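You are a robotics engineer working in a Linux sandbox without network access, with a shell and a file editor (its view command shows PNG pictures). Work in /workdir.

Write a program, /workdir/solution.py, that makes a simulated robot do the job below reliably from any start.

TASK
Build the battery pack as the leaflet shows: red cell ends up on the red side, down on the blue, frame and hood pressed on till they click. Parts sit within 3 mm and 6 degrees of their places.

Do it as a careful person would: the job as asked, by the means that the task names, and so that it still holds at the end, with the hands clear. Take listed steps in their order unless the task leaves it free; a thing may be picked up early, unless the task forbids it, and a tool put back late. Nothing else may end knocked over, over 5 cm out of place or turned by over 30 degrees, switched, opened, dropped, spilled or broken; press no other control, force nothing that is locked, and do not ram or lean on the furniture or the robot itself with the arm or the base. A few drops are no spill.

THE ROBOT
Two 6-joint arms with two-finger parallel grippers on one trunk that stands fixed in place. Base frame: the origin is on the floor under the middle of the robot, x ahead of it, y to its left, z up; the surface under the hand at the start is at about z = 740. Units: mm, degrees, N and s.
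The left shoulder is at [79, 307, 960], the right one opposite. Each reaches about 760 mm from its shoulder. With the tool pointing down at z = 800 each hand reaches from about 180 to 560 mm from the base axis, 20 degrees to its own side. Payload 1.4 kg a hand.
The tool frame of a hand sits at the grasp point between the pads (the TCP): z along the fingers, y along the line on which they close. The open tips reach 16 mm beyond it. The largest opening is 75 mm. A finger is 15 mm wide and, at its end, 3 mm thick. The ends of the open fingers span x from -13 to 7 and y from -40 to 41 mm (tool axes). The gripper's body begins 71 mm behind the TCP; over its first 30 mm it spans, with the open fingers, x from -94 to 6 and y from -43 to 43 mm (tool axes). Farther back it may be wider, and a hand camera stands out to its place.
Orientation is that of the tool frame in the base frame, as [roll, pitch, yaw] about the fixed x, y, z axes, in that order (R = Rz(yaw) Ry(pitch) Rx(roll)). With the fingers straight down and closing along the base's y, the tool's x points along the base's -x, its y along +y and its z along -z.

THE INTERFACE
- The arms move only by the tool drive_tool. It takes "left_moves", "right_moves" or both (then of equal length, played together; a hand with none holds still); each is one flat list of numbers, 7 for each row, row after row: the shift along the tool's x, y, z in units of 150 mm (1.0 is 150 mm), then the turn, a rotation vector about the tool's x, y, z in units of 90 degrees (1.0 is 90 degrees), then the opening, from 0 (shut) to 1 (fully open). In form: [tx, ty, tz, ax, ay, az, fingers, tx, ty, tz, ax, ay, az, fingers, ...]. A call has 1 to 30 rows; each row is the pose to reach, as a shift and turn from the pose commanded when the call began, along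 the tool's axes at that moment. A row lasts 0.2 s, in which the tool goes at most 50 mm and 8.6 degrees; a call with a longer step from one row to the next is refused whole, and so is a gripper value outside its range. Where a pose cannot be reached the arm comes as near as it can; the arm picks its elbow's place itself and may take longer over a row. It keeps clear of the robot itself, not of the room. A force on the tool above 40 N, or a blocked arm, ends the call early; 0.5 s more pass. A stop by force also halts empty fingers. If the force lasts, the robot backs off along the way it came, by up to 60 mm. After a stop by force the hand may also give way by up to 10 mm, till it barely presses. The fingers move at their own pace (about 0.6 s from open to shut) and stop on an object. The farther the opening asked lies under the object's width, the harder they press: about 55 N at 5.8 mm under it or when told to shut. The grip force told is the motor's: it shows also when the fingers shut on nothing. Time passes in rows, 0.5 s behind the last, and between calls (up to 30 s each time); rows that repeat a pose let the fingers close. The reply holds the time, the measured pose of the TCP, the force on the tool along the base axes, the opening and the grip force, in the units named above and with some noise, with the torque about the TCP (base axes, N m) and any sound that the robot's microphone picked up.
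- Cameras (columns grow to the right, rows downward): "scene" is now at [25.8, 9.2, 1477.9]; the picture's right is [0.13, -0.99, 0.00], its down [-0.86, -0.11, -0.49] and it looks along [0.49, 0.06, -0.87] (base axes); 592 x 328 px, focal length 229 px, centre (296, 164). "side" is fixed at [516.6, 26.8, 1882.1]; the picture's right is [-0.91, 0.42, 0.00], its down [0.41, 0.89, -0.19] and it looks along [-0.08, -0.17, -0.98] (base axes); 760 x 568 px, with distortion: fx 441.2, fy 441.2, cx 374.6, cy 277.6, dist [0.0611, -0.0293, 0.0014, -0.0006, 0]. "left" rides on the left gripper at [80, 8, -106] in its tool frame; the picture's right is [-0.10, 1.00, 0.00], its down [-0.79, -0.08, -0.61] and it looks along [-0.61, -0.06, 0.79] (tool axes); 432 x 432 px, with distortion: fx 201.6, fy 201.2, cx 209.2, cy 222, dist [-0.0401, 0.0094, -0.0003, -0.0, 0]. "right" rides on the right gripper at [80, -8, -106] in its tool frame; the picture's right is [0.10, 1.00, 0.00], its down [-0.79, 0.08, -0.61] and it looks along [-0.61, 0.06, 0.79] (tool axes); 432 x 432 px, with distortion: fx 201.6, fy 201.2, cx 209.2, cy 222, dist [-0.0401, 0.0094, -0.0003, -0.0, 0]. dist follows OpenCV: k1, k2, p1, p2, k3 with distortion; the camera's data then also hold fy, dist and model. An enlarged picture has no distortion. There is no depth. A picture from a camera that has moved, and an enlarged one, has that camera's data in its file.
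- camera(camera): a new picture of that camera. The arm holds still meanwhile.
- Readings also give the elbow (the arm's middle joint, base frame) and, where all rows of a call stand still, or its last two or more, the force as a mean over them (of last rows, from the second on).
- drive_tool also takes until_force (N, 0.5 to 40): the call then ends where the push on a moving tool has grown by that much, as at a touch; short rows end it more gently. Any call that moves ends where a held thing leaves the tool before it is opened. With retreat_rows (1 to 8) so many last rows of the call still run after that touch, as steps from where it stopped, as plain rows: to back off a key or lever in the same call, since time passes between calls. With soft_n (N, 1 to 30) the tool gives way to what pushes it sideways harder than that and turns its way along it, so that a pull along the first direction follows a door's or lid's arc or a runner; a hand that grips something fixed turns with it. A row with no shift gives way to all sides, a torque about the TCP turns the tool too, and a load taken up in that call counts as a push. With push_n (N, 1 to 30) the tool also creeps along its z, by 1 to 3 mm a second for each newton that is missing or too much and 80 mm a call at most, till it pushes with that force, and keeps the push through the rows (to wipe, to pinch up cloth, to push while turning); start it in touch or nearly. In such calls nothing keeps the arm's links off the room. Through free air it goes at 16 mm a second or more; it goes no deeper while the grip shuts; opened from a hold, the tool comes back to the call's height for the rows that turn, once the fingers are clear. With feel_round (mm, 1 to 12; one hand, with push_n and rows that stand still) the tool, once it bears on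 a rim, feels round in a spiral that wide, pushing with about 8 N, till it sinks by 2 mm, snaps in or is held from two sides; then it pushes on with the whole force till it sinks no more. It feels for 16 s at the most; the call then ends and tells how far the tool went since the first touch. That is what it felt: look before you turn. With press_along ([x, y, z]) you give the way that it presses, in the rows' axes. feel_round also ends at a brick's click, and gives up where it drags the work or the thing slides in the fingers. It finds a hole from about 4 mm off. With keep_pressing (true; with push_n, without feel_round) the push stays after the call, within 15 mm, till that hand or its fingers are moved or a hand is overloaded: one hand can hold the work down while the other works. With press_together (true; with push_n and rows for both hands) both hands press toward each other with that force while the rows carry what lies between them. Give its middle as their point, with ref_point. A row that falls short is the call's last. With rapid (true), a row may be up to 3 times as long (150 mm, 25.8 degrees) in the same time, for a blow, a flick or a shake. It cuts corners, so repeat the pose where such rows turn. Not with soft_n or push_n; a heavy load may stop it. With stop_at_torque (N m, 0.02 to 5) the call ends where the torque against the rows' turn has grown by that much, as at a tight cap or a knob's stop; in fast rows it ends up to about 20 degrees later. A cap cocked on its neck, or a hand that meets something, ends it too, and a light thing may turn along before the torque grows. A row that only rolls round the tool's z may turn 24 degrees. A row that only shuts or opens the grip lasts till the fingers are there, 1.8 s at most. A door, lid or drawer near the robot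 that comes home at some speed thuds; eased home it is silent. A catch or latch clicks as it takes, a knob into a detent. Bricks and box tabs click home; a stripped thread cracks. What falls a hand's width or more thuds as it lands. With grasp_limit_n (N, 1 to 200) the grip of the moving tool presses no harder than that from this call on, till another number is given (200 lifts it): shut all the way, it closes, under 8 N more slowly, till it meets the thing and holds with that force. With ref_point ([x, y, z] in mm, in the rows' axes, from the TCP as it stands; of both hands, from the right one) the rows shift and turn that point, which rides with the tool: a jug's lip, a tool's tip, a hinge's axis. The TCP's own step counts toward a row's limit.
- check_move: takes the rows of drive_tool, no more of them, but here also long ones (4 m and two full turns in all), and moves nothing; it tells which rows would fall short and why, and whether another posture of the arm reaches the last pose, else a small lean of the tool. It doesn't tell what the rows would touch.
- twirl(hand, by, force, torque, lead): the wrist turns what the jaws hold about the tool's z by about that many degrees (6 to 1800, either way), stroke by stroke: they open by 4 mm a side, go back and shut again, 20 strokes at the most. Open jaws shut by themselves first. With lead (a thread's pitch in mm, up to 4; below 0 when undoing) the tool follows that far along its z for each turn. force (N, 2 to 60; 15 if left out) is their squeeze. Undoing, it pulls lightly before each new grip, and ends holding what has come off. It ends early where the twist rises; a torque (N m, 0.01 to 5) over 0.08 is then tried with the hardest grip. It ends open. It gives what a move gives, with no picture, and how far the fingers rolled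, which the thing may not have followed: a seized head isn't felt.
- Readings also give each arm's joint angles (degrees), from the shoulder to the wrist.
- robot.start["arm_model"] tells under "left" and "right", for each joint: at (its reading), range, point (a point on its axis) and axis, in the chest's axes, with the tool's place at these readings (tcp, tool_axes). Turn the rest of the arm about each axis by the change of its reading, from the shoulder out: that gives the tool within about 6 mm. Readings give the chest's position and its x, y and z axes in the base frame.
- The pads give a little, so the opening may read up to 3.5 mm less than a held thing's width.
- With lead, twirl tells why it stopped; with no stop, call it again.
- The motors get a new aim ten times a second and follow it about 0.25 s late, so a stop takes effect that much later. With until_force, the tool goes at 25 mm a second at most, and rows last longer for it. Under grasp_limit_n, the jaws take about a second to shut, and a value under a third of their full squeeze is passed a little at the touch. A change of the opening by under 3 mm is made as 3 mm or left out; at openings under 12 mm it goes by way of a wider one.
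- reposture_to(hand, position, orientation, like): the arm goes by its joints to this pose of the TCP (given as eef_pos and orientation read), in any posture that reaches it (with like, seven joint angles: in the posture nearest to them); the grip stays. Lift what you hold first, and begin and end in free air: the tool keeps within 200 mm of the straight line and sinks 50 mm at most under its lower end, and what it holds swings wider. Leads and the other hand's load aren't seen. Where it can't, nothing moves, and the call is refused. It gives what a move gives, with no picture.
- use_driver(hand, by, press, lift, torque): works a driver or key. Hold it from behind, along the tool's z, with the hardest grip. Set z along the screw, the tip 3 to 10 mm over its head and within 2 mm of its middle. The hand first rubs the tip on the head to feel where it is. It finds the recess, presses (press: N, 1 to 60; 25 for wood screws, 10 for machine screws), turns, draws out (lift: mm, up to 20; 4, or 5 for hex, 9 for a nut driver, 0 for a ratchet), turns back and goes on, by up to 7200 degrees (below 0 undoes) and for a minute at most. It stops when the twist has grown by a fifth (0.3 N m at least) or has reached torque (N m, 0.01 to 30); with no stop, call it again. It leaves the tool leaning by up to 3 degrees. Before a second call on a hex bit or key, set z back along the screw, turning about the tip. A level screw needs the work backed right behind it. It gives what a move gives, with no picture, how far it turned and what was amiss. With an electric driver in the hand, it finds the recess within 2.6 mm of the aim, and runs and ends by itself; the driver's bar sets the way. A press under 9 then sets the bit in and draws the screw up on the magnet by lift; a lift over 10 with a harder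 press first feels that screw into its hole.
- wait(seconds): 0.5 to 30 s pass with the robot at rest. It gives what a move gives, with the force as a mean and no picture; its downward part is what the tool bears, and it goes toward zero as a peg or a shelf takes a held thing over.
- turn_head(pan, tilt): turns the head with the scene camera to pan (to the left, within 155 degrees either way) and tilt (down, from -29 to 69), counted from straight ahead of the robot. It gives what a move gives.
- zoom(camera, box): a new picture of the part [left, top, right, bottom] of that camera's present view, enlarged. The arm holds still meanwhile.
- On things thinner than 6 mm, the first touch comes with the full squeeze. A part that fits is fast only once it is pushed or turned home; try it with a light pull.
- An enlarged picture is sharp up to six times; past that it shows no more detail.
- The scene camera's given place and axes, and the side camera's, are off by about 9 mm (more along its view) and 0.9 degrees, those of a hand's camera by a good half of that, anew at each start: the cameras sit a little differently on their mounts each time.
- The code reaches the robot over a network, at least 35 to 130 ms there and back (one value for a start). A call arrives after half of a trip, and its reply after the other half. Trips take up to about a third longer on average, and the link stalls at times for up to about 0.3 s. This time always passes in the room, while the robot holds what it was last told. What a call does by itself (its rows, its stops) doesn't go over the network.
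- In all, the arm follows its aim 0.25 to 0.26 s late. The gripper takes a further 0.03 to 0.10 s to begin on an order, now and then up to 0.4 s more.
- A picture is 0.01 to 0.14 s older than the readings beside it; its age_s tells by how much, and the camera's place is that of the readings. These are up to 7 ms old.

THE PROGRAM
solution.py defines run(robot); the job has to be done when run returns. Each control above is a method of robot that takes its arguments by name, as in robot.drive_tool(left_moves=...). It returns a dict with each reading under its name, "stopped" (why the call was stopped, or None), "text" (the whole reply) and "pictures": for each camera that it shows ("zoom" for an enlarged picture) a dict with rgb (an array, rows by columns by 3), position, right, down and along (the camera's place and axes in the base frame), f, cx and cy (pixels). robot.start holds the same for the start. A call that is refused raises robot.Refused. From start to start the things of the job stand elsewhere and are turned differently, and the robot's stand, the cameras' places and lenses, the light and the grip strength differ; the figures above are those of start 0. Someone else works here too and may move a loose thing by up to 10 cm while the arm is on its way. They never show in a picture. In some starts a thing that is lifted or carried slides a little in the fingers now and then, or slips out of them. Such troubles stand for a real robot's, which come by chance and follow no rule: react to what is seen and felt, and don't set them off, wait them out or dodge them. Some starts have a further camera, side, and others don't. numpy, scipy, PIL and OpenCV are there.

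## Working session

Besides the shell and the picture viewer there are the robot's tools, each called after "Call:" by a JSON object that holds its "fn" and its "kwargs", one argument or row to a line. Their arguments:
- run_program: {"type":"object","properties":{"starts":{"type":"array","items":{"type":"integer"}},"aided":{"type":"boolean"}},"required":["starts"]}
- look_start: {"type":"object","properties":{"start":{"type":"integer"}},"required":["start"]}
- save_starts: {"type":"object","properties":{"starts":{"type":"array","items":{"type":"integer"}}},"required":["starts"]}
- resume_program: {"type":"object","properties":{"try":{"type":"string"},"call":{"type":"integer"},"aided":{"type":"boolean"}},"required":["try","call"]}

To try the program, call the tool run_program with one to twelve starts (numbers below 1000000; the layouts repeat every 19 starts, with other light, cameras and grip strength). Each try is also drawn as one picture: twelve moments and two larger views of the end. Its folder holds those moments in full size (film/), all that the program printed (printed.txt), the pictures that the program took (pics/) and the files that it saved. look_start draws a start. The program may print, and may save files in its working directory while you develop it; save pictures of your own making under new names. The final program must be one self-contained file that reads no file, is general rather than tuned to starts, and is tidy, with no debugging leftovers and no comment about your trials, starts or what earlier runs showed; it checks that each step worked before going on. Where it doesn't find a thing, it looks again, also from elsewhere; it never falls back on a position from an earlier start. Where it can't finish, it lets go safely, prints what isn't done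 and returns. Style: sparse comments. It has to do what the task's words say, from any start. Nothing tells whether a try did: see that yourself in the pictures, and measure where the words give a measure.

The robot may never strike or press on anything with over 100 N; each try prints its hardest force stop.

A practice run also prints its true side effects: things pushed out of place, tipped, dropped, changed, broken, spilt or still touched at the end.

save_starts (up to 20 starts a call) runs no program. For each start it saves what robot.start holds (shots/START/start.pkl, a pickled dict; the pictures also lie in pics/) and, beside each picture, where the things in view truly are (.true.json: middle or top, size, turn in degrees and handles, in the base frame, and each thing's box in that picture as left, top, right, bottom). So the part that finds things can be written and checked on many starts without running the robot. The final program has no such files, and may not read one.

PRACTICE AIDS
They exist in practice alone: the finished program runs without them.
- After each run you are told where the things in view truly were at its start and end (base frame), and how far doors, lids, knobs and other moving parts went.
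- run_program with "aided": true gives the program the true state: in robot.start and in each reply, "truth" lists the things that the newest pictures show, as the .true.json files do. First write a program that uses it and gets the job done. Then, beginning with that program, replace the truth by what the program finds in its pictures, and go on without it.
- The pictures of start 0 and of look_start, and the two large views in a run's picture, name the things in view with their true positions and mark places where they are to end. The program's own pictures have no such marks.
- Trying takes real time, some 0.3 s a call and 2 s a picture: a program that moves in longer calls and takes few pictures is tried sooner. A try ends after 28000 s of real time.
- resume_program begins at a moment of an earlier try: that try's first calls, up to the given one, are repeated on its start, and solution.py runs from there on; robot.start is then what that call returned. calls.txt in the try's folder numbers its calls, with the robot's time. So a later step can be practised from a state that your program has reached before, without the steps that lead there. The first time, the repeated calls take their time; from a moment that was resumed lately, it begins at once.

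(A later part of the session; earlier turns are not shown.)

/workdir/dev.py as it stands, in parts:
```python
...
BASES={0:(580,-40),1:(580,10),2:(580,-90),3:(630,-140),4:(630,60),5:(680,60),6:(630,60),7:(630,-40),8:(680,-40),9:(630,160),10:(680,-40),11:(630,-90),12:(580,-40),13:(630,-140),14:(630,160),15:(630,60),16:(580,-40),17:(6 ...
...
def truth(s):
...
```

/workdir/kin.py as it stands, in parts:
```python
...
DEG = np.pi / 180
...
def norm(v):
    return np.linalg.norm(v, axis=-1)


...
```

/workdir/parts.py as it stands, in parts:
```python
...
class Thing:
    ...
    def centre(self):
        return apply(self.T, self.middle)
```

```bash
cd /workdir && cat job.py trace_.py build.py dev.py tp.py ts.py
```

```text
from eyes import *  #dev


class Job(Workplace):
    def servo(self, arm, goal, point, look, within, height, turn, tries=5):
        """Look and correct till the tool's point stands within so many mm of its place in goal()."""
        for attempt in range(tries):
            look()
            error = apply(goal(), point()) - apply(arm.tcp, point())
            twisted = norm(untwist(inv(arm.tcp) @ goal())[3:])
            log('   servo', error, twisted)  #dev
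            if norm(error[:2]) < within and abs(error[2]) < 1.3 * height and twisted < 1.7 * turn:
                return True
            arm.nudge(goal(), point(), height, turn)
        return False

    def take(self, thing, hop):
        arm = hop.arm
        if not arm.calibrated:
            self.calibrate(arm)
        turn = inv(thing.T) @ hop.source

        def goal(up):
            return shift(0, 0, up) @ thing.T @ turn @ hop.grip

        def look(doubt=3):
            if not self.observe(arm, thing, doubt):
                raise Trouble('the %s is not where it was' % NAMES[thing.kind])
        log('TAKE', thing.kind, arm.name, 'final' if hop.final else 'stage', 'q', ik(arm.side, goal(0))[0], 'cost', hop.cost, now)  #dev
        self.travel(arm, goal(LIFT), hop.gap)
        look(18)
        arm.glide(goal(22))
        self.servo(arm, lambda: goal(22), lambda: PAD[1], look, 1.5, 3, 1.5, 3)
        arm.glide(goal(0), 4)
        self.servo(arm, lambda: goal(0), lambda: PAD[1], look, 1, 1.2, 1.2, 4)
        arm.set_fingers(0)
        log('  gripped', arm.width, hop.width)  #dev
        if abs(arm.width - hop.width + 1) > 4:
            raise Trouble('the fingers missed the %s' % NAMES[thing.kind])
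        arm.held, arm.hold = thing, inv(thing.T @ turn) @ arm.tcp
        thing.T = thing.T @ turn
        self.check_hold(arm, arm.look(self.frame_points([thing], 6)), 4)  #dev
        arm.glide(shift(0, 0, LIFT) @ arm.tcp, 6, free=False)
        thing.T = arm.tcp @ inv(arm.hold)
        if not self.check_hold(arm, arm.look(self.frame_points([thing], 8)), 6):
            raise Trouble('the %s does not sit in the fingers' % NAMES[thing.kind])

    def look_at_pack(self, arm, doubt=3):
        arm.held.T = arm.tcp @ inv(arm.hold)
        view = arm.look(self.frame_points([self.base, arm.held], doubt))
        if not self.observe(arm, self.base, doubt, view):
            raise Trouble('the base is not seen')
        if not self.check_hold(arm, view, min(doubt, 6)):
            raise Trouble('the %s does not sit in the fingers' % NAMES[arm.held.kind])

    def let_go(self, arm, gap):
        arm.set_fingers(arm.width + gap)
        arm.held = None
        arm.glide(shift(0, 0, 30) @ arm.tcp, 5, free=False)

    def set_down(self, thing, hop):
        arm = hop.arm
        self.travel(arm, shift(0, 0, LIFT) @ hop.target @ arm.hold)
        thing.T = arm.tcp @ inv(arm.hold)
        self.check_hold(arm, arm.look(self.frame_points([thing], 8)), 6)
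        arm.glide(shift(0, 0, 8) @ hop.target @ arm.hold)
        arm.glide(shift(0, 0, -3) @ hop.target @ arm.hold, 2, free=False)
        thing.T = arm.tcp @ inv(arm.hold)
        log('  down', untwist(inv(hop.target) @ thing.T))  #dev
        arm.follow([arm.q + arm.offset], free=False)
        thing.T = hop.target
        self.let_go(arm, hop.gap - hop.width)
        self.observe(arm, thing, 10)

    def insert(self, thing, hop, seat):
        arm, (hover, mouth, release) = hop.arm, HEIGHTS[thing.kind]
        within_pack = inv(self.base.T) @ hop.target
        aside = np.sign(seat[0, 3]) * 2.5 * (thing.kind in CELLS)

        def goal(z, x=0.):
            return self.base.T @ shift(x, 0, z - release) @ within_pack @ arm.hold

        def point():
            return inv(arm.hold)[:3, 3]

        def height():
            return (inv(self.base.T) @ arm.tcp @ inv(arm.hold))[2, 3]
        log('INSERT', thing.kind, 'q', ik(arm.side, goal(mouth))[0], now)  #dev
        self.travel(arm, goal(hover, aside))
        self.look_at_pack(arm, 14)
        if hover - mouth > 20:
            arm.glide(goal(hover - 3, aside), 4)
            self.servo(arm, lambda: goal(hover - 3, aside), point, lambda: self.look_at_pack(arm), 1.2, 2.5, .8, 3)
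            arm.glide(goal(mouth + 10, aside), 6, free=False)
            self.look_at_pack(arm)
        for attempt in range(6):
            arm.glide(goal(mouth + 3), 3)
            self.servo(arm, lambda: goal(mouth + 3), point, lambda: self.look_at_pack(arm), .6, 1.5, .7)
            arm.glide(goal(release), 2, free=False)
            self.look_at_pack(arm)
            log('  inserted', untwist(inv(self.base.T @ within_pack) @ thing.T), arm.force)  #dev
            if height() < release + (mouth - release) * .4:
                break
            arm.glide(goal(mouth + 8), 4, free=False)
        else:
            raise Trouble('the %s does not go in' % NAMES[thing.kind])
        self.let_go(arm, 8)
        self.loose.remove(thing)
        self.placed.append(thing)
        thing.T = self.base.T @ seat
        return self.standing_proud(arm, thing, seat, release - seat[2, 3] + 3)

    def standing_proud(self, arm, thing, seat, most):
        """Pose of a part against its seat."""
        thing.T = self.base.T @ seat
        view = arm.look(self.frame_points([self.base, thing], 8))
        self.observe(arm, self.base, 5, view)
        spread = np.array([2, 2, 3, 2, 2, .01 if thing.kind in CELLS else 2])
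        seen, quality, _ = self.find(arm, view, thing, 2.5, spread, [shift(0, 0, z) @ thing.T for z in np.arange(0, most, 3)])
        n = snap('seated', view, [(thing.shape, seen, self.occluders(arm, view, thing))])  #dev
        error = untwist(inv(thing.T) @ view.cam @ seen)
        log('  seated', n, thing.kind, quality, error)  #dev
        return error, quality

    def choose(self, kind, seat):
        things = [t for t in self.loose if t.kind == kind]
        for depth in (0, 2):
            hops = [(t, self.plan(t, seat, depth)) for t in things]
            hops = [(t, hop) for t, hop in hops if hop]
            if hops:
                return min(hops, key=lambda c: c[1].cost + 1.5 * c[1].arm.parked)
        raise Trouble('no grip reaches the %s' % NAMES[kind])

    def build(self):
        self.survey()
        for arm in self.arms:
            self.calibrate(arm)
        while self.todo:
            kind, seat = self.todo[0]
            thing, hop = self.choose(kind, seat)
            self.take(thing, hop)
            if hop.final:
                self.insert(thing, hop, seat)
                self.todo.pop(0)
                if len(self.todo) <= STOP: break  #dev
            else:
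                self.set_down(thing, hop)
        for arm in self.arms:
            self.park(arm)


def run(robot):
    Job(robot).build()
import numpy as np,os,pickle,time
from dev import draw
from PIL import Image
_log=open('log.txt','w');_n=[0];T0=time.time();now=[0]
def log(*a,level=1):
    a=[('%.2f'%x if isinstance(x,(float,np.floating)) else x) for x in a]
    print(*a,file=_log,flush=True)
def snap(tag,view,items):
    _n[0]+=1;os.makedirs('s',exist_ok=True);Image.fromarray(draw(view,items,1.25)).save('s/%03d_%s.jpg'%(_n[0],tag),quality=88);return _n[0]
KNOWN=('time_s','left_','right_','chest','head ','right joints','left joints','stops so far')
def extra(r):
    now[0]=r['time_s']
    for l in r['text'].split('\n'):
        if l and not l.startswith(KNOWN): log('  TEXT',r['time_s'],l[:300])
import sys,re
final=len(sys.argv)>1 and sys.argv[1]=='final'
out=[]
for m in 'kin vis parts survey plan arm eyes job'.split():
    lines=open(f'/workdir/{m}.py').read().split('\n')
    lines=[l for l in lines if not re.match(r'from \w+ import \*  #dev',l) and not (final and l.endswith('#dev'))]
    out.append('\n'.join(lines).strip('\n'))
    if m=='kin' and not final: out.append("import sys,glob;sys.path.insert(0,'/workdir')\nfrom trace_ import *\nSTOP=0\n"+' '.join(sys.argv[2:]))
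open('/workdir/solution.py','w').write('\n\n\n'.join(out)+'\n')
import pickle,sys,json,glob,time
from parts import *
from PIL import Image
np.set_printoptions(precision=2,suppress=True,linewidth=200)
BASES={0:(580,-40),1:(580,10),2:(580,-90),3:(630,-140),4:(630,60),5:(680,60),6:(630,60),7:(630,-40),8:(680,-40),9:(630,160),10:(680,-40),11:(630,-90),12:(580,-40),13:(630,-140),14:(630,160),15:(630,60),16:(580,-40),17:(630,10),18:(630,60)}
def conv(t):
    n,c,y=t['name'],t['centre'],t['yaw'];p=(c[0],c[1],740)
    if 'cell' in n and 'holder' not in n: return Thing('minus',shift(c[0],c[1],744)) if t['tilt']>90 else Thing('plus',shift(*p))
    for k,kind,a in (('holder','holder',90),('frame','frame',90),('red bus','red',90),('blue bus','blue',-90),('board','board',90)):
        if k in n: return Thing(kind,pose(rz(y+a),p))
    if 'hood' in n: return Thing('hood',pose(rz(y-90)@ry(90),(c[0],c[1],772.5))@shift(0,0,-49.5))
def truth(s):
    seen={}
    for f in sorted(glob.glob(f'/workdir/shots/{s%19}/pics/*.true.json')):
        for t in json.load(open(f))['things']: seen[(t['name'],tuple(t['centre']))]=t
    out=[x for x in map(conv,seen.values()) if x]+[Thing('base',shift(*BASES[s%19],740))]
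    if not any(t.kind=='holder' for t in out):
        c=[t for t in seen.values() if 'cell' in t['name'] and t['tilt']>90];m=np.mean([t['centre'] for t in c],0);R=rz(c[0]['yaw']+90)
        out.append(Thing('holder',pose(R,(m[0],m[1],740))@shift(-8.3,0,0)))
    return out
def draw(v,items,k=1.5):
    im=cv2.resize((255*(v.rgb/255.)**.7).astype(np.uint8),None,fx=k,fy=k,interpolation=cv2.INTER_CUBIC)
    for i,(s,T,*o) in enumerate(items):
        for u in visible(v,s,T,*o)[1]: cv2.circle(im,tuple(np.round(((u+.5)*k-.5)*8).astype(int)),6,[(255,0,255),(255,255,0),(0,255,255)][i%3],-1,cv2.LINE_AA,3)
    return im
def sheet(ims,out,cols=3):
    h=max(i.shape[0] for i in ims);w=max(i.shape[1] for i in ims);M=np.zeros((h*((len(ims)+cols-1)//cols),w*cols,3),np.uint8)
    for k,i in enumerate(ims): M[k//cols*h:k//cols*h+i.shape[0],k%cols*w:k%cols*w+i.shape[1]]=i
    Image.fromarray(M).save(out)
from plan import *
from dev import *
class A:
    def __init__(s,side): s.side=side;s.hand=Hand((80,8*side,-106));s.name='L' if side>0 else 'R'
    def reach(s,T): return ik(s.side,T)
def world(s):
    P=Planner();P.arms=[A(1),A(-1)];tr=truth(s);P.base=[t for t in tr if t.kind=='base'][0];P.loose=[t for t in tr if t.kind!='base'];bx,by=P.base.T[:2,3]
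    w=Shape();w.box(0,200,-214,214,-10,300,'');P.walls=[Thing('wall',pose(ry(24),(bx+110,by,740)),w)]
    for side in(-1,1):
        w=Shape()
        for back,top in ((0,85),(20,175),(120,240)): w.box(0,500,side*back,side*350,0,top,'')
        P.walls.append(Thing('wall',shift(bx-114,by+side*521,740),w))
    P.bench=np.array([(bx-510,by-690),(900,by-690),(900,by+690),(bx-510,by+690)],np.float32)
    return P
def tl(T): return int(round(np.arctan2(T[:2,2]@-T[:2,0]/max(norm(T[:2,0]),1e-6) if abs(T[2,0])<.99 else -T[2,0],-T[2,2])/DEG))
if __name__=='__main__':
  for s in map(int,sys.argv[1:]):
    P=world(s);out=[];t0=time.time()
    for kind,seat in SEATS:
        c=[t for t in P.loose if t.kind==kind]
        if not c: out.append(kind+':none');continue
        hops=[(P.plan(t,seat,0),t) for t in c];hops=[h for h in hops if h[0]]
        t=min(hops,key=lambda h:h[0].cost)[1] if hops else c[0];txt=''
        for k in range(4):
            h=P.plan(t,seat)
            if not h: txt+='FAIL'+str(np.round(t.centre[:2]).astype(int));break
            txt+=f'{h.arm.name}{tl(h.source@h.grip)}';t.T=h.target
            if h.final: txt+=f'({h.cost:.0f})';break
            txt+='>'
        P.loose.remove(t);t.T=P.base.T@seat;P.placed.append(t);out.append(kind[:2]+':'+txt)
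    print(s,'%.0fs'%(time.time()-t0),' '.join(out),flush=True)
from survey import *
from dev import *
for fn in sys.argv[1:]:
    s=int(fn.split('start')[1].split('/')[0]);f,tiles=pickle.load(open(fn+'/survey.pkl','rb'))[:2];t0=time.time()
    S=Survey(View(stitch(f,tiles)));b=S.find_base();found=[b]+S.find_parts([k for k,_ in SEATS],[b]);tr=truth(s);out=[]
    d0=b.T[:2,3]-[t for t in tr if t.kind=='base'][0].T[:2,3]
    for t in found:
        c=min([u for u in tr if u.kind==t.kind],key=lambda u:norm(u.T[:3,3]-t.T[:3,3]));e=norm(t.T[:2,3]-c.T[:2,3]-d0)
        a=min(norm(untwist(inv(t.T)@c.T@m)[3:]) for m in symmetries(t.kind if t.kind!='holder' else 'frame'))
        out.append(f"{t.kind[:2]}{'!!' if e>15 or a>6 else ''}:{e:.0f}({t.note[0]*10:.0f},{t.note[1]*10:.0f})") if e>15 or a>6 or t.kind=='minus' or sum(t.note)<1.3 else 0
    print(s,len(found),'%.0fs'%(time.time()-t0),np.round(d0),' '.join(out),'| rej',[(t.kind[:2],int(lean(t.T)),round(float(sc),1)) for sc,t in S.all if t not in found and sc>1.3])
```

```bash
cd /workdir && sed -n 1,140p runs/009_start0/log.txt | cut -c1-220
```

```text
survey [('red', [465, -228], 0), ('board', [426, -393], 0), ('blue', [424, -145], 0), ('hood', [556, -469], 90), ('frame', [318, 65], 0), ('holder', [480, 202], 0), ('plus', [520, 365], 0), ('plus', [616, 93], 0), ('plus
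    mv l dq [-83.18  22.4   24.44  -0.34  -0.12   1.62] err [ 0.15  0.04  0.19 -0.53 -0.16  0.35] lag [-0.45  0.46  0.31 -0.07 -0.19 -0.05]
mount left [-7.58  4.3   5.4  -0.02  0.13  0.07] 0.77
    mv l dq [-35.02  42.86 -59.79  -9.76   0.45  -2.67] err [ 0.03  0.01 -0.49 -0.33  0.58 -0.05] lag [-0.39  0.48 -0.01 -0.06 -0.23 -0.25]
  see 2 base q 0.77 moved [-9.23 -6.3  -4.17  0.    2.64 -1.03]
      offset [ 0.15  0.24 -0.37 -2.03 -1.48 -0.05] at [591.41 -39.92 740.15] left [-0.19  0.19  0.39  0.02  0.07  0.02]
    mv l dq [ -0.82  -4.    13.51 -19.37  12.66  46.43] err [-0.16  0.48 -0.02  0.12 -0.42 -0.61] lag [-0.21 -0.98  0.45 -0.37  0.54  0.77]
  see 3 base q 0.75 moved [ 1.54 -1.38  1.56 -0.47 -0.39 -0.29]
      offset [ 0.07  0.26 -0.31 -1.71 -1.75 -0.36] at [590.86 -39.29 740.15] left [ 0.02 -0.04  0.01 -0.12 -0.06 -0.06]
    mv l dq [  1.97   1.37  -3.86   1.62 -22.99 -91.57] err [ 0.18 -0.1   0.05  0.54 -0.01 -0.12] lag [ 0.12  0.58 -0.35  0.06 -0.27 -0.16]
  see 4 base q 0.76 moved [ 2.12  5.57 -1.21  0.42  0.06  0.53]
      offset [-0.33  0.2  -0.33 -1.81 -1.48 -0.5 ] at [590.94 -39.43 740.15] left [-0.05  0.02  0.01  0.04  0.03  0.02]
    mv l dq [117.32 -63.02  24.47  31.02  11.74  46.69] err [ 0.11 -0.44  0.31  0.1   0.33  0.29] lag [ 0.12 -0.25  0.12  0.28 -0.05  0.11]
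    mv r dq [82.88 22.52 24.73 -0.86 -0.64 -1.71] err [ 0.21 -0.    0.26 -0.44 -0.45 -0.29] lag [ 0.09  0.5   0.24 -0.16  0.1  -0.01]
mount right [ 5.3   7.18  0.4  -0.49 -0.3   0.13] 0.77
    mv r dq [ 29.35  44.24 -53.73 -17.31   0.47   3.61] err [-0.05  0.24 -1.09  0.26  0.24  0.09] lag [ 0.27  0.26  0.59 -0.68  0.11  0.21]
  see 6 base q 0.78 moved [-14.05  -1.26  -5.06  -0.23   2.7    3.82]
      offset [ 0.33  0.12 -0.52 -2.02  1.84  2.94] at [592.47 -38.18 740.15] left [-0.14 -0.13  0.42  0.11  0.06  0.04]
    mv r dq [ -0.2  -14.4   23.71 -18.51  10.46  43.88] err [-0.15  0.34  0.22 -0.3   0.1  -0.01] lag [-0.15 -0.84  0.17 -0.23  0.15  0.27]
  see 7 base q 0.74 moved [ 1.56 -2.44  0.35  0.14 -0.01 -0.07]
      offset [ 0.63  0.15 -0.53 -1.98  1.9   2.93] at [592.55 -38.23 740.15] left [ 0.    0.   -0.01  0.07  0.02  0.07]
    mv r dq [ -1.05  -4.64   8.44  -4.63 -25.09 -94.88] err [-0.15  0.2   0.09 -0.39  0.08  0.08] lag [-0.09 -0.83  0.21 -0.01 -0.25 -0.26]
  see 8 base q 0.77 moved [ 1.41  1.7   0.2   0.06  0.03 -0.04]
      offset [ 0.57 -0.17 -0.01 -2.04  1.95  2.87] at [592.45 -38.34 740.15] left [-0.02 -0.01 -0.01 -0.06  0.1  -0.02]
TAKE minus right final q [45.57 56.38 73.58 -1.79  4.42  3.39] cost 4.01 [70.5]
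    mv r dq [ 19.02  13.84 -13.01 -24.94  16.24  49.79] err [ 0.05 -0.36 -0.15  0.35  0.03  0.16] lag [ 0.18  0.77  0.42 -0.6   0.18  0.11]
  see 9 minus q 0.79 moved [ 1.89  2.98  0.43 -0.93  0.61 -0.  ]
      offset [ 0.62 -0.1   0.06 -2.34  2.    3.13] at [514.21 150.22 743.99] left [-0.63 -0.7  -0.03 -0.69  0.62  0.01]
    mv r dq [ 0.12  3.79 -1.14 -2.28  0.13 -0.21] err [ 0.02 -0.25 -0.14  0.25  0.   -0.04] lag [ 0.2   0.8  -0.36 -0.65  0.2  -0.17]
  see 10 minus q 0.78 moved [-0.42 -0.31  1.64  0.05 -0.26 -0.  ]
      offset [ 0.64  0.05  0.04 -2.26  1.98  3.22] at [512.99 149.72 743.99] left [-0.01 -0.04  0.03 -0.03 -0.07  0.  ]
   servo [-0.79 -0.24 -0.99] 0.04
    mv r dq [ 0.06  2.19  1.44 -3.64  0.07  0.02] err [ 0.07 -0.17  0.18 -0.24  0.02 -0.01] lag [ 0.15  0.82  0.15 -0.25  0.18 -0.17]
  see 11 minus q 0.84 moved [-0.34 -0.05  0.62  0.43 -0.7  -0.  ]
      offset [ 0.62 -0.    0.08 -1.99  1.91  3.26] at [511.42 148.6  743.99] left [ 0.26  0.22  0.02  0.29 -0.46  0.01]
   servo [-0.63 -0.47 -0.26] 0.03
  gripped 19.80 21
  held 12 minus q 0.85 change [ 1.47  0.47  0.48 -0.17 -0.45  0.  ] sd [0.8  0.2  0.08 0.28 0.5  0.01]
    mv r dq [ 0.   -4.35 -2.66  7.01  0.    0.  ] err [ 0.04  0.61  0.18  0.72 -0.05 -0.05] lag [ 0.16 -1.33 -0.63 -0.12  0.2  -0.15]
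  held 13 minus q 0.79 change [-4.39 -0.34  0.21 -0.1  -0.09  0.  ] sd [0.21 0.09 0.08 0.16 0.43 0.01]
INSERT minus q [24.54 46.93 81.31  0.28 -4.91 -3.58] [86.2]
    mv r dq [-21.45  -9.78   5.86   2.82  -9.81  -7.35] err [-0.   -0.07  0.39  0.21  0.03  0.12] lag [-0.18  0.79 -0.13 -0.6  -0.23 -0.32]
  see 14 base q 0.77 moved [-0.63 -1.85 -2.6   0.1  -0.14 -0.29]
      offset [ 0.77  0.04 -0.5  -1.59  1.88  3.21] at [592.5  -38.04 740.15] left [ 0.12  0.06 -0.06  0.15 -0.29 -0.03]
  held 15 minus q 0.80 change [-0.09  0.08 -0.35  0.03  2.14  0.  ] sd [0.48 0.18 0.15 0.33 0.89 0.01]
    mv r dq [-0.18 -1.32  4.49 -5.64 -0.21  0.06] err [ 0.02  0.49 -0.15  0.47  0.01  0.22] lag [-0.2  -1.2   0.25 -0.95 -0.23 -0.02]
  see 16 base q 0.77 moved [ 0.73  0.38  0.6   0.17 -0.31 -0.1 ]
      offset [ 0.77  0.08 -0.54 -1.41  1.88  3.19] at [592.4  -38.16 740.15] left [ 0.07  0.04 -0.02  0.08 -0.15 -0.05]
  held 17 minus q 0.81 change [-0.14 -0.04  0.05 -0.07  0.11  0.  ] sd [0.42 0.16 0.13 0.29 0.79 0.01]
   servo [3.1  1.05 6.46] 1.05
    mv r dq [ 0.   -0.5   0.   -0.47  0.   -0.19] err [-0.03  0.41  0.02  0.42 -0.1   0.14] lag [-0.15 -1.32 -0.09 -1.08 -0.12 -0.39]
  see 18 base q 0.77 moved [ 0.15 -0.2  -0.13  0.09 -0.15  0.04]
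      offset [ 0.8   0.11 -0.64 -1.31  1.91  3.22] at [592.39 -38.16 740.15] left [ 0.06  0.03 -0.02  0.08 -0.12  0.04]
  held 19 minus q 0.81 change [ 0.16  0.03 -0.14 -0.04  0.15 -0.  ] sd [0.42 0.16 0.13 0.28 0.78 0.01]
   servo [2.96 1.09 5.98] 1.04
    mv r dq [ 0.   -0.46  0.   -0.47  0.   -0.13] err [ 0.03  0.52 -0.34  0.39 -0.07  0.14] lag [-0.16 -1.43 -0.06 -1.06 -0.11 -0.39]
  see 20 base q 0.77 moved [ 0.11  0.21  0.07  0.11 -0.17 -0.02]
      offset [ 0.79  0.14 -0.71 -1.22  1.92  3.21] at [592.38 -38.16 740.15] left [ 0.05  0.04 -0.02  0.08 -0.13 -0.02]
  held 21 minus q 0.80 change [ 0.03  0.03 -0.02  0.11  0.06 -0.  ] sd [0.43 0.16 0.13 0.3  0.8  0.01]
   servo [1.42 0.4  4.57] 0.79
    mv r dq [ 0.   -0.43  0.   -0.1  -0.03 -0.19] err [ 0.02  0.47 -0.25 -0.08  0.02  0.18] lag [-0.16 -1.38 -0.09 -0.58 -0.18 -0.43]
    mv r dq [-0.04  2.51  3.81 -6.69 -0.05 -0.17] err [-0.01  0.36 -0.41  1.04 -0.04  0.11] lag [-0.11  0.39  0.57 -1.71 -0.17 -0.36]
  see 22 base q 0.75 moved [-0.45  0.06 -0.95 -0.32  0.34 -0.12]
      offset [ 0.72 -0.1  -0.38 -1.48  1.84  3.2 ] at [592.14 -38.51 740.15] left [-0.04 -0.02 -0.02 -0.21  0.19 -0.11]
  held 23 minus q 0.82 change [-0.27  0.05 -0.02 -0.01  0.7  -0.  ] sd [0.48 0.16 0.12 0.29 0.82 0.01]
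    mv r dq [ 0.16 -0.23  2.36 -3.57  0.04 -0.05] err [ 0.05  0.17 -0.63  1.06 -0.19 -0.3 ] lag [ 0.16 -1.08  0.79 -1.73 -0.06  0.06]
  see 24 base q 0.76 moved [-1.09  1.99  0.78 -0.11  0.05  0.14]
      offset [ 0.51  0.06 -0.5  -1.52  1.8   3.16] at [592.38 -38.17 740.15] left [-0.11 -0.04  0.08 -0.13  0.05 -0.04]
  held 25 minus q 0.82 change [ 0.01  0.04 -0.04  0.04  0.11  0.  ] sd [0.48 0.16 0.12 0.29 0.83 0.01]
   servo [0.27 2.15 1.55] 0.66
    mv r dq [ 0.    0.    0.   -0.29 -0.38  0.28] err [ 0.05  0.01  0.46 -0.29 -0.04  0.02] lag [ 0.11 -0.92 -0.05 -0.38 -0.18  0.1 ]
  see 26 base q 0.75 moved [-0.12 -0.51 -0.11 -0.06  0.05 -0.01]
      offset [ 0.54  0.08 -0.53 -1.55  1.77  3.18] at [592.42 -38.12 740.15] left [-0.03 -0.03  0.02 -0.01  0.02  0.02]
  held 27 minus q 0.83 change [ 0.03 -0.09  0.03 -0.16 -0.07 -0.  ] sd [0.5  0.16 0.12 0.29 0.83 0.01]
   servo [1.68 0.53 3.34] 0.47
    mv r dq [ 0.   -0.26  0.   -0.22  0.11  0.11] err [ 0.05  0.25 -0.13  0.14 -0.01 -0.1 ] lag [ 0.14 -1.16 -0.23 -0.69  0.21  0.21]
  see 28 base q 0.76 moved [-0.01  0.29  0.2  -0.07 -0.03 -0.04]
      offset [ 0.5   0.09 -0.51 -1.56  1.74  3.18] at [592.41 -38.12 740.15] left [-0.01 -0.    0.01 -0.07 -0.   -0.05]
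  held 29 minus q 0.81 change [-0.22 -0.01 -0.03  0.02  0.06  0.  ] sd [0.49 0.17 0.12 0.29 0.82 0.01]
   servo [0.95 0.59 2.89] 0.24
    mv r dq [ 0.   -0.26  0.   -0.08 -0.01  0.07] err [ 0.01  0.28 -0.29  0.38 -0.11 -0.07] lag [ 0.11 -1.19 -0.13 -0.93  0.19  0.18]
  see 30 base q 0.77 moved [-0.02  0.14  0.01 -0.08 -0.01 -0.06]
      offset [ 0.48  0.09 -0.5  -1.57  1.72  3.18] at [592.41 -38.13 740.15] left [ 0.    0.   -0.   -0.06 -0.   -0.06]
  held 31 minus q 0.81 change [ 0.17  0.05  0.03  0.03 -0.09  0.  ] sd [0.5  0.17 0.12 0.29 0.83 0.01]
   servo [0.68 0.35 2.66] 0.23
    mv r dq [ 0.   -0.26  0.    0.01  0.01  0.05] err [ 0.01  0.26 -0.17  0.14 -0.02 -0.03] lag [ 0.09 -1.17 -0.24 -0.73  0.08  0.09]
  see 32 base q 0.76 moved [ 0.1  -0.13  0.03 -0.06 -0.01 -0.05]
      offset [ 0.49  0.08 -0.49 -1.57  1.7   3.18] at [592.41 -38.13 740.15] left [ 0.   -0.01 -0.   -0.04 -0.   -0.03]
  held 33 minus q 0.82 change [0.04 0.02 0.01 0.03 0.05 0.  ] sd [0.5  0.17 0.12 0.29 0.83 0.01]
   servo [0.6  0.29 2.27] 0.28
    mv r dq [ 0.   -0.22  0.    0.    0.02  0.04] err [ 0.01  0.22 -0.21  0.22 -0.03 -0.03] lag [ 0.11 -1.13 -0.22 -0.81  0.1   0.1 ]
    mv r dq [ 0.12  1.6   0.74 -2.39  0.38 -0.02] err [-0.03  0.25 -0.14  0.15 -0.36 -0.01] lag [ 0.24  0.5   0.37 -0.85  0.56  0.13]
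  see 34 base q 0.75 moved [-0.75  0.5  -0.72 -0.13  0.03  0.04]
      offset [ 0.4   0.02 -0.49 -1.6   1.68  3.19] at [592.35 -38.2  740.15] left [-0.    0.01 -0.01 -0.08 -0.04 -0.03]
  held 35 minus q 0.80 change [ 0.22  0.14 -0.02  0.11  0.26 -0.  ] sd [0.83 0.31 0.12 0.46 0.88 0.01]
  inserted [-0.22  0.21 -1.76  0.31  0.36  0.11] [ 2.1 -0.2  0.3]
    mv r dq [ 0.   -3.2  -1.83  5.04  0.    0.  ] err [ 0.05  0.19 -0.3   0.51  0.08 -0.03] lag [ 0.13 -1.1  -0.14  0.09  0.11 -0.1 ]
  see 36 base q 0.77 moved [ 0.69  0.33  0.63 -0.05  0.1   0.15]
      offset [ 0.41  0.03 -0.42 -1.58  1.71  3.22] at [592.43 -38.09 740.15] left [-0.01  0.   -0.02 -0.08  0.2   0.1 ]
  seated 37 minus 0.75 [ 0.78  0.84  0.05 -0.02  0.56  0.  ]
TAKE minus right final q [51.27 59.63 67.17  1.23  1.    0.78] cost 4.15 [120.0]
    mv r dq [ 26.86  11.96 -21.69  12.14   6.03   3.8 ] err [-0.15  0.15 -0.12  0.24 -0.26 -0.08] lag [ 0.36  0.6  -0.33  0.36  0.45  0.18]
  see 38 minus q 0.77 moved [-1.75 -1.36  1.81  0.64  0.13 -0.  ]
      offset [ 0.44  0.15 -0.36 -1.54  1.9   3.05] at [465.97 201.53 744.  ] left [ 0.01  0.19  0.04  0.31  0.07 -0.05]
    mv r dq [ 0.1   0.98  2.96 -4.32 -0.09  0.16] err [ 0.18  0.07 -0.15 -0.42  0.05  0.01] lag [ 0.1   0.62  0.38 -0.28 -0.25  0.13]
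  see 39 minus q 0.78 moved [-0.64  0.02  0.88  0.47  0.1   0.  ]
      offset [ 0.45  0.19 -0.34 -1.47  1.99  2.92] at [465.3  200.62 744.  ] left [ 0.01  0.13  0.03  0.26  0.06 -0.01]
   servo [-0.54 -2.33 -0.59] 0.50
    mv r dq [0.   0.   0.   0.63 0.35 0.08] err [ 0.1   0.02 -0.02 -0.25  0.19 -0.01] lag [ 0.06  0.64 -0.05  0.76  0.11  0.15]
  see 40 minus q 0.77 moved [ 0.27 -0.46 -0.09  0.38 -0.03  0.  ]
      offset [ 0.45  0.16 -0.33 -1.41  2.05  2.87] at [465.57 199.58 744.  ] left [ 0.1   0.21  0.01  0.3  -0.07 -0.  ]
   servo [ 0.01 -1.25  0.95] 0.61
    mv r dq [-0.3   1.94  1.33 -3.19 -0.79  0.05] err [ 0.1  -0.1  -0.1  -0.05  0.48 -0.03] lag [-0.28  0.76  0.39 -0.49 -0.68  0.12]
  see 41 minus q 0.81 moved [ 2.51 -0.7   0.34  0.13 -0.62  0.  ]
      offset [ 0.44  0.14 -0.3  -1.31  1.92  2.94] at [467.12 198.59 744.  ] left [ 0.22  0.14  0.01  0.13 -0.44  0.01]
   servo [ 1.2  -0.5  -1.24] 0.39
    mv r dq [ 0.    0.19  0.   -0.26  0.33 -0.21] err [-0.02  0.04 -0.28 -0.13 -0.03  0.01] lag [-0.16  0.66  0.23 -0.39  0.25 -0.14]
  see 42 minus q 0.77 moved [ 0.82  0.69  0.22  0.1  -0.53  0.  ]
      offset [ 0.43  0.12 -0.27 -1.22  1.82  3.  ] at [467.17 199.1  744.  ] left [ 0.16  0.07  0.01  0.1  -0.38  0.01]
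   servo [-0.65 -0.44 -1.63] 0.90
    mv r dq [ 0.    0.    0.    0.23 -0.1  -0.11] err [-0.02  0.17 -0.47  0.67 -0.05  0.03] lag [-0.14  0.53  0.44 -0.06 -0.34 -0.16]
  see 43 minus q 0.78 moved [ 0.06 -0.02 -0.37  0.13 -0.38  0.  ]
      offset [ 0.43  0.06 -0.26 -1.16  1.75  3.03] at [466.85 199.03 744.  ] left [ 0.15  0.11 -0.01  0.16 -0.33  0.  ]
   servo [-0.03  1.   -0.26] 0.57
    mv r dq [ 0.    0.    0.   -0.22 -0.23 -0.07] err [-0.07  0.13 -0.37 -0.21 -0.46  0.04] lag [-0.05  0.55  0.31 -0.25  0.07 -0.17]
  see 44 minus q 0.80 moved [-0.62 -0.66  0.18  0.14 -0.13  0.  ]
      offset [ 0.43  0.06 -0.25 -1.11  1.75  3.04] at [466.   198.11 744.  ] left [ 0.05  0.07  0.01  0.1  -0.09  0.  ]
   servo [-1.52 -2.43 -2.01] 0.83
    mv r dq [0.   0.   0.   0.84 0.11 0.01] err [ 0.03  0.11 -0.33 -0.05 -0.09 -0.14] lag [-0.03  0.52  0.28  0.39  0.33  0.01]
  gripped 19.80 21
  held 45 minus q 0.83 change [ 0.78  0.96  0.13  0.77  0.16 -0.  ] sd [0.8  0.2  0.08 0.28 0.52 0.01]
    mv r dq [ 0.   -4.29 -2.68  6.97  0.    0.  ] err [-0.07  0.56  0.43  0.18 -0.2  -0.13] lag [ 0.02 -1.47 -0.83  0.18  0.24  0.04]
  held 46 minus q 0.81 change [-3.27 -0.55  0.18 -0.58 -0.64  0.  ] sd [0.22 0.09 0.08 0.15 0.43 0.01]
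INSERT minus q [22.1  44.52 85.91 -2.19 -6.08 -5.41] [144.2]
    mv r dq [-28.94 -13.74  12.69   0.49  -6.93  -5.86] err [-0.08  0.23  0.1   0.75  0.06  0.14] lag [-0.1   0.47  0.23 -1.13 -0.27 -0.27]
  see 47 base q 0.76 moved [-2.68 -4.55 -3.45 -0.28  0.74  0.12]
      offset [ 0.76 -0.03 -0.49 -1.46  1.97  3.28] at [592.32 -38.35 740.15] left [-0.08 -0.01  0.03  0.    0.15  0.11]
  held 48 minus q 0.80 change [ 0.06 -0.09 -0.44 -0.43  2.35 -0.  ] sd [0.43 0.16 0.13 0.3  0.79 0.01]
    mv r dq [-0.57 -1.52  4.6  -5.7  -1.08 -0.01] err [ 0.18  0.41 -0.36  1.02  0.32 -0.11] lag [-0.33 -1.32  0.65 -1.7  -0.55 -0.07]
  see 49 base q 0.77 moved [ 0.34 -0.17  0.65 -0.02  0.05  0.11]
```

```bash
cd /workdir && ls -la --time-style=full-iso runs/009_start0 | head -20; tail -5 runs/009_start0/calls.txt | cut -c1-200; ls --time-style=full-iso -l runs/009_start0/s | sed -n '2p;$p'; cat > hl.py <<'E'
from dev import *
for s in range(19):
    tr=truth(s);h=[t for t in tr if t.kind=='hood'][0];c=h.centre[:2];side=1 if c[1]>0 else -1
    d=c-(60,300*side);az=np.arctan2(d[1],d[0])/DEG;hd=np.arctan2(h.T[1,2],h.T[0,2])/DEG
    print(s,np.round(c),'r %.0f az %.0f handle-rel %.0f'%(norm(d),az,(hd-az+180)%360-180),'base',BASES[s])
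r=[t for t in truth(11) if t.kind=='red'][0];print(r.T)
E
python3 hl.py
```

```text
total 6600
drwxr-xr-x  5 agent agent    4096 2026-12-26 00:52:41.382182373 +0000 .
drwxr-xr-x 26 agent agent    4096 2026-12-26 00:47:32.626169350 +0000 ..
-rw-r--r--  1 agent agent    5760 1970-01-01 00:00:00.000000000 +0000 calls.txt
drwxr-xr-x  2 agent agent    4096 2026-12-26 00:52:41.346182371 +0000 film
-rw-r--r--  1 agent agent 1342437 1970-01-01 00:00:00.000000000 +0000 film.png
-rw-r--r--  1 agent agent   49243 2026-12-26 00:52:29.118181855 +0000 log.txt
drwxr-xr-x  2 agent agent   12288 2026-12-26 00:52:25.104958746 +0000 pics
-rw-r--r--  1 agent agent       0 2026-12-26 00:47:32.959062697 +0000 printed.txt
drwxr-xr-x  2 agent agent    4096 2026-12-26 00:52:25.314181695 +0000 s
-rw-r--r--  1 agent agent   71635 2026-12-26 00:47:32.633197314 +0000 solution.py
-rw-r--r--  1 agent agent 5246158 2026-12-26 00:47:38.766169609 +0000 survey0.pkl
287 427.2 s drive_tool
288 427.3 s zoom
289 431.3 s drive_tool
290 434.9 s drive_tool
291 438.5 s drive_tool
-rw-r--r-- 1 agent agent 45193 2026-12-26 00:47:54.846170287 +0000 001_mount.jpg
-rw-r--r-- 1 agent agent 46239 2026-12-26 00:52:25.318181695 +0000 192_seated.jpg
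0 [ 553. -473.] r 522 az -19 handle-rel -70 base (580, -40)
1 [ 449. -201.] r 401 az 14 handle-rel 50 base (580, 10)
2 [ 224. -263.] r 168 az 13 handle-rel 1 base (580, -90)
3 [ 475. -476.] r 451 az -23 handle-rel 20 base (630, -140)
4 [ 784. -212.] r 729 az 7 handle-rel 102 base (630, 60)
5 [ 372. -341.] r 315 az -7 handle-rel -103 base (680, 60)
6 [ 759. -329.] r 700 az -2 handle-rel -67 base (630, 60)
7 [ 777. -327.] r 718 az -2 handle-rel -66 base (630, -40)
8 [ 675. -334.] r 616 az -3 handle-rel 121 base (680, -40)
9 [728. -62.] r 709 az 20 handle-rel 153 base (630, 160)
10 [ 710. -235.] r 653 az 6 handle-rel -117 base (680, -40)
11 [ 505. -411.] r 459 az -14 handle-rel -98 base (630, -90)
12 [ 642. -390.] r 589 az -9 handle-rel -8 base (580, -40)
13 [ 331. -307.] r 271 az -1 handle-rel -4 base (630, -140)
14 [ 739. -105.] r 706 az 16 handle-rel -140 base (630, 160)
15 [ 553. -250.] r 496 az 6 handle-rel -144 base (630, 60)
16 [ 663. -275.] r 604 az 2 handle-rel -83 base (580, -40)
17 [ 652. -211.] r 599 az 9 handle-rel 150 base (630, 10)
18 [ 668. -365.] r 611 az -6 handle-rel -118 base (630, 60)
[[   0.02    1.      0.    779.  ]
 [  -1.      0.02    0.   -210.  ]
 [   0.      0.      1.    740.  ]
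 [   0.      0.      0.      1.  ]]
```

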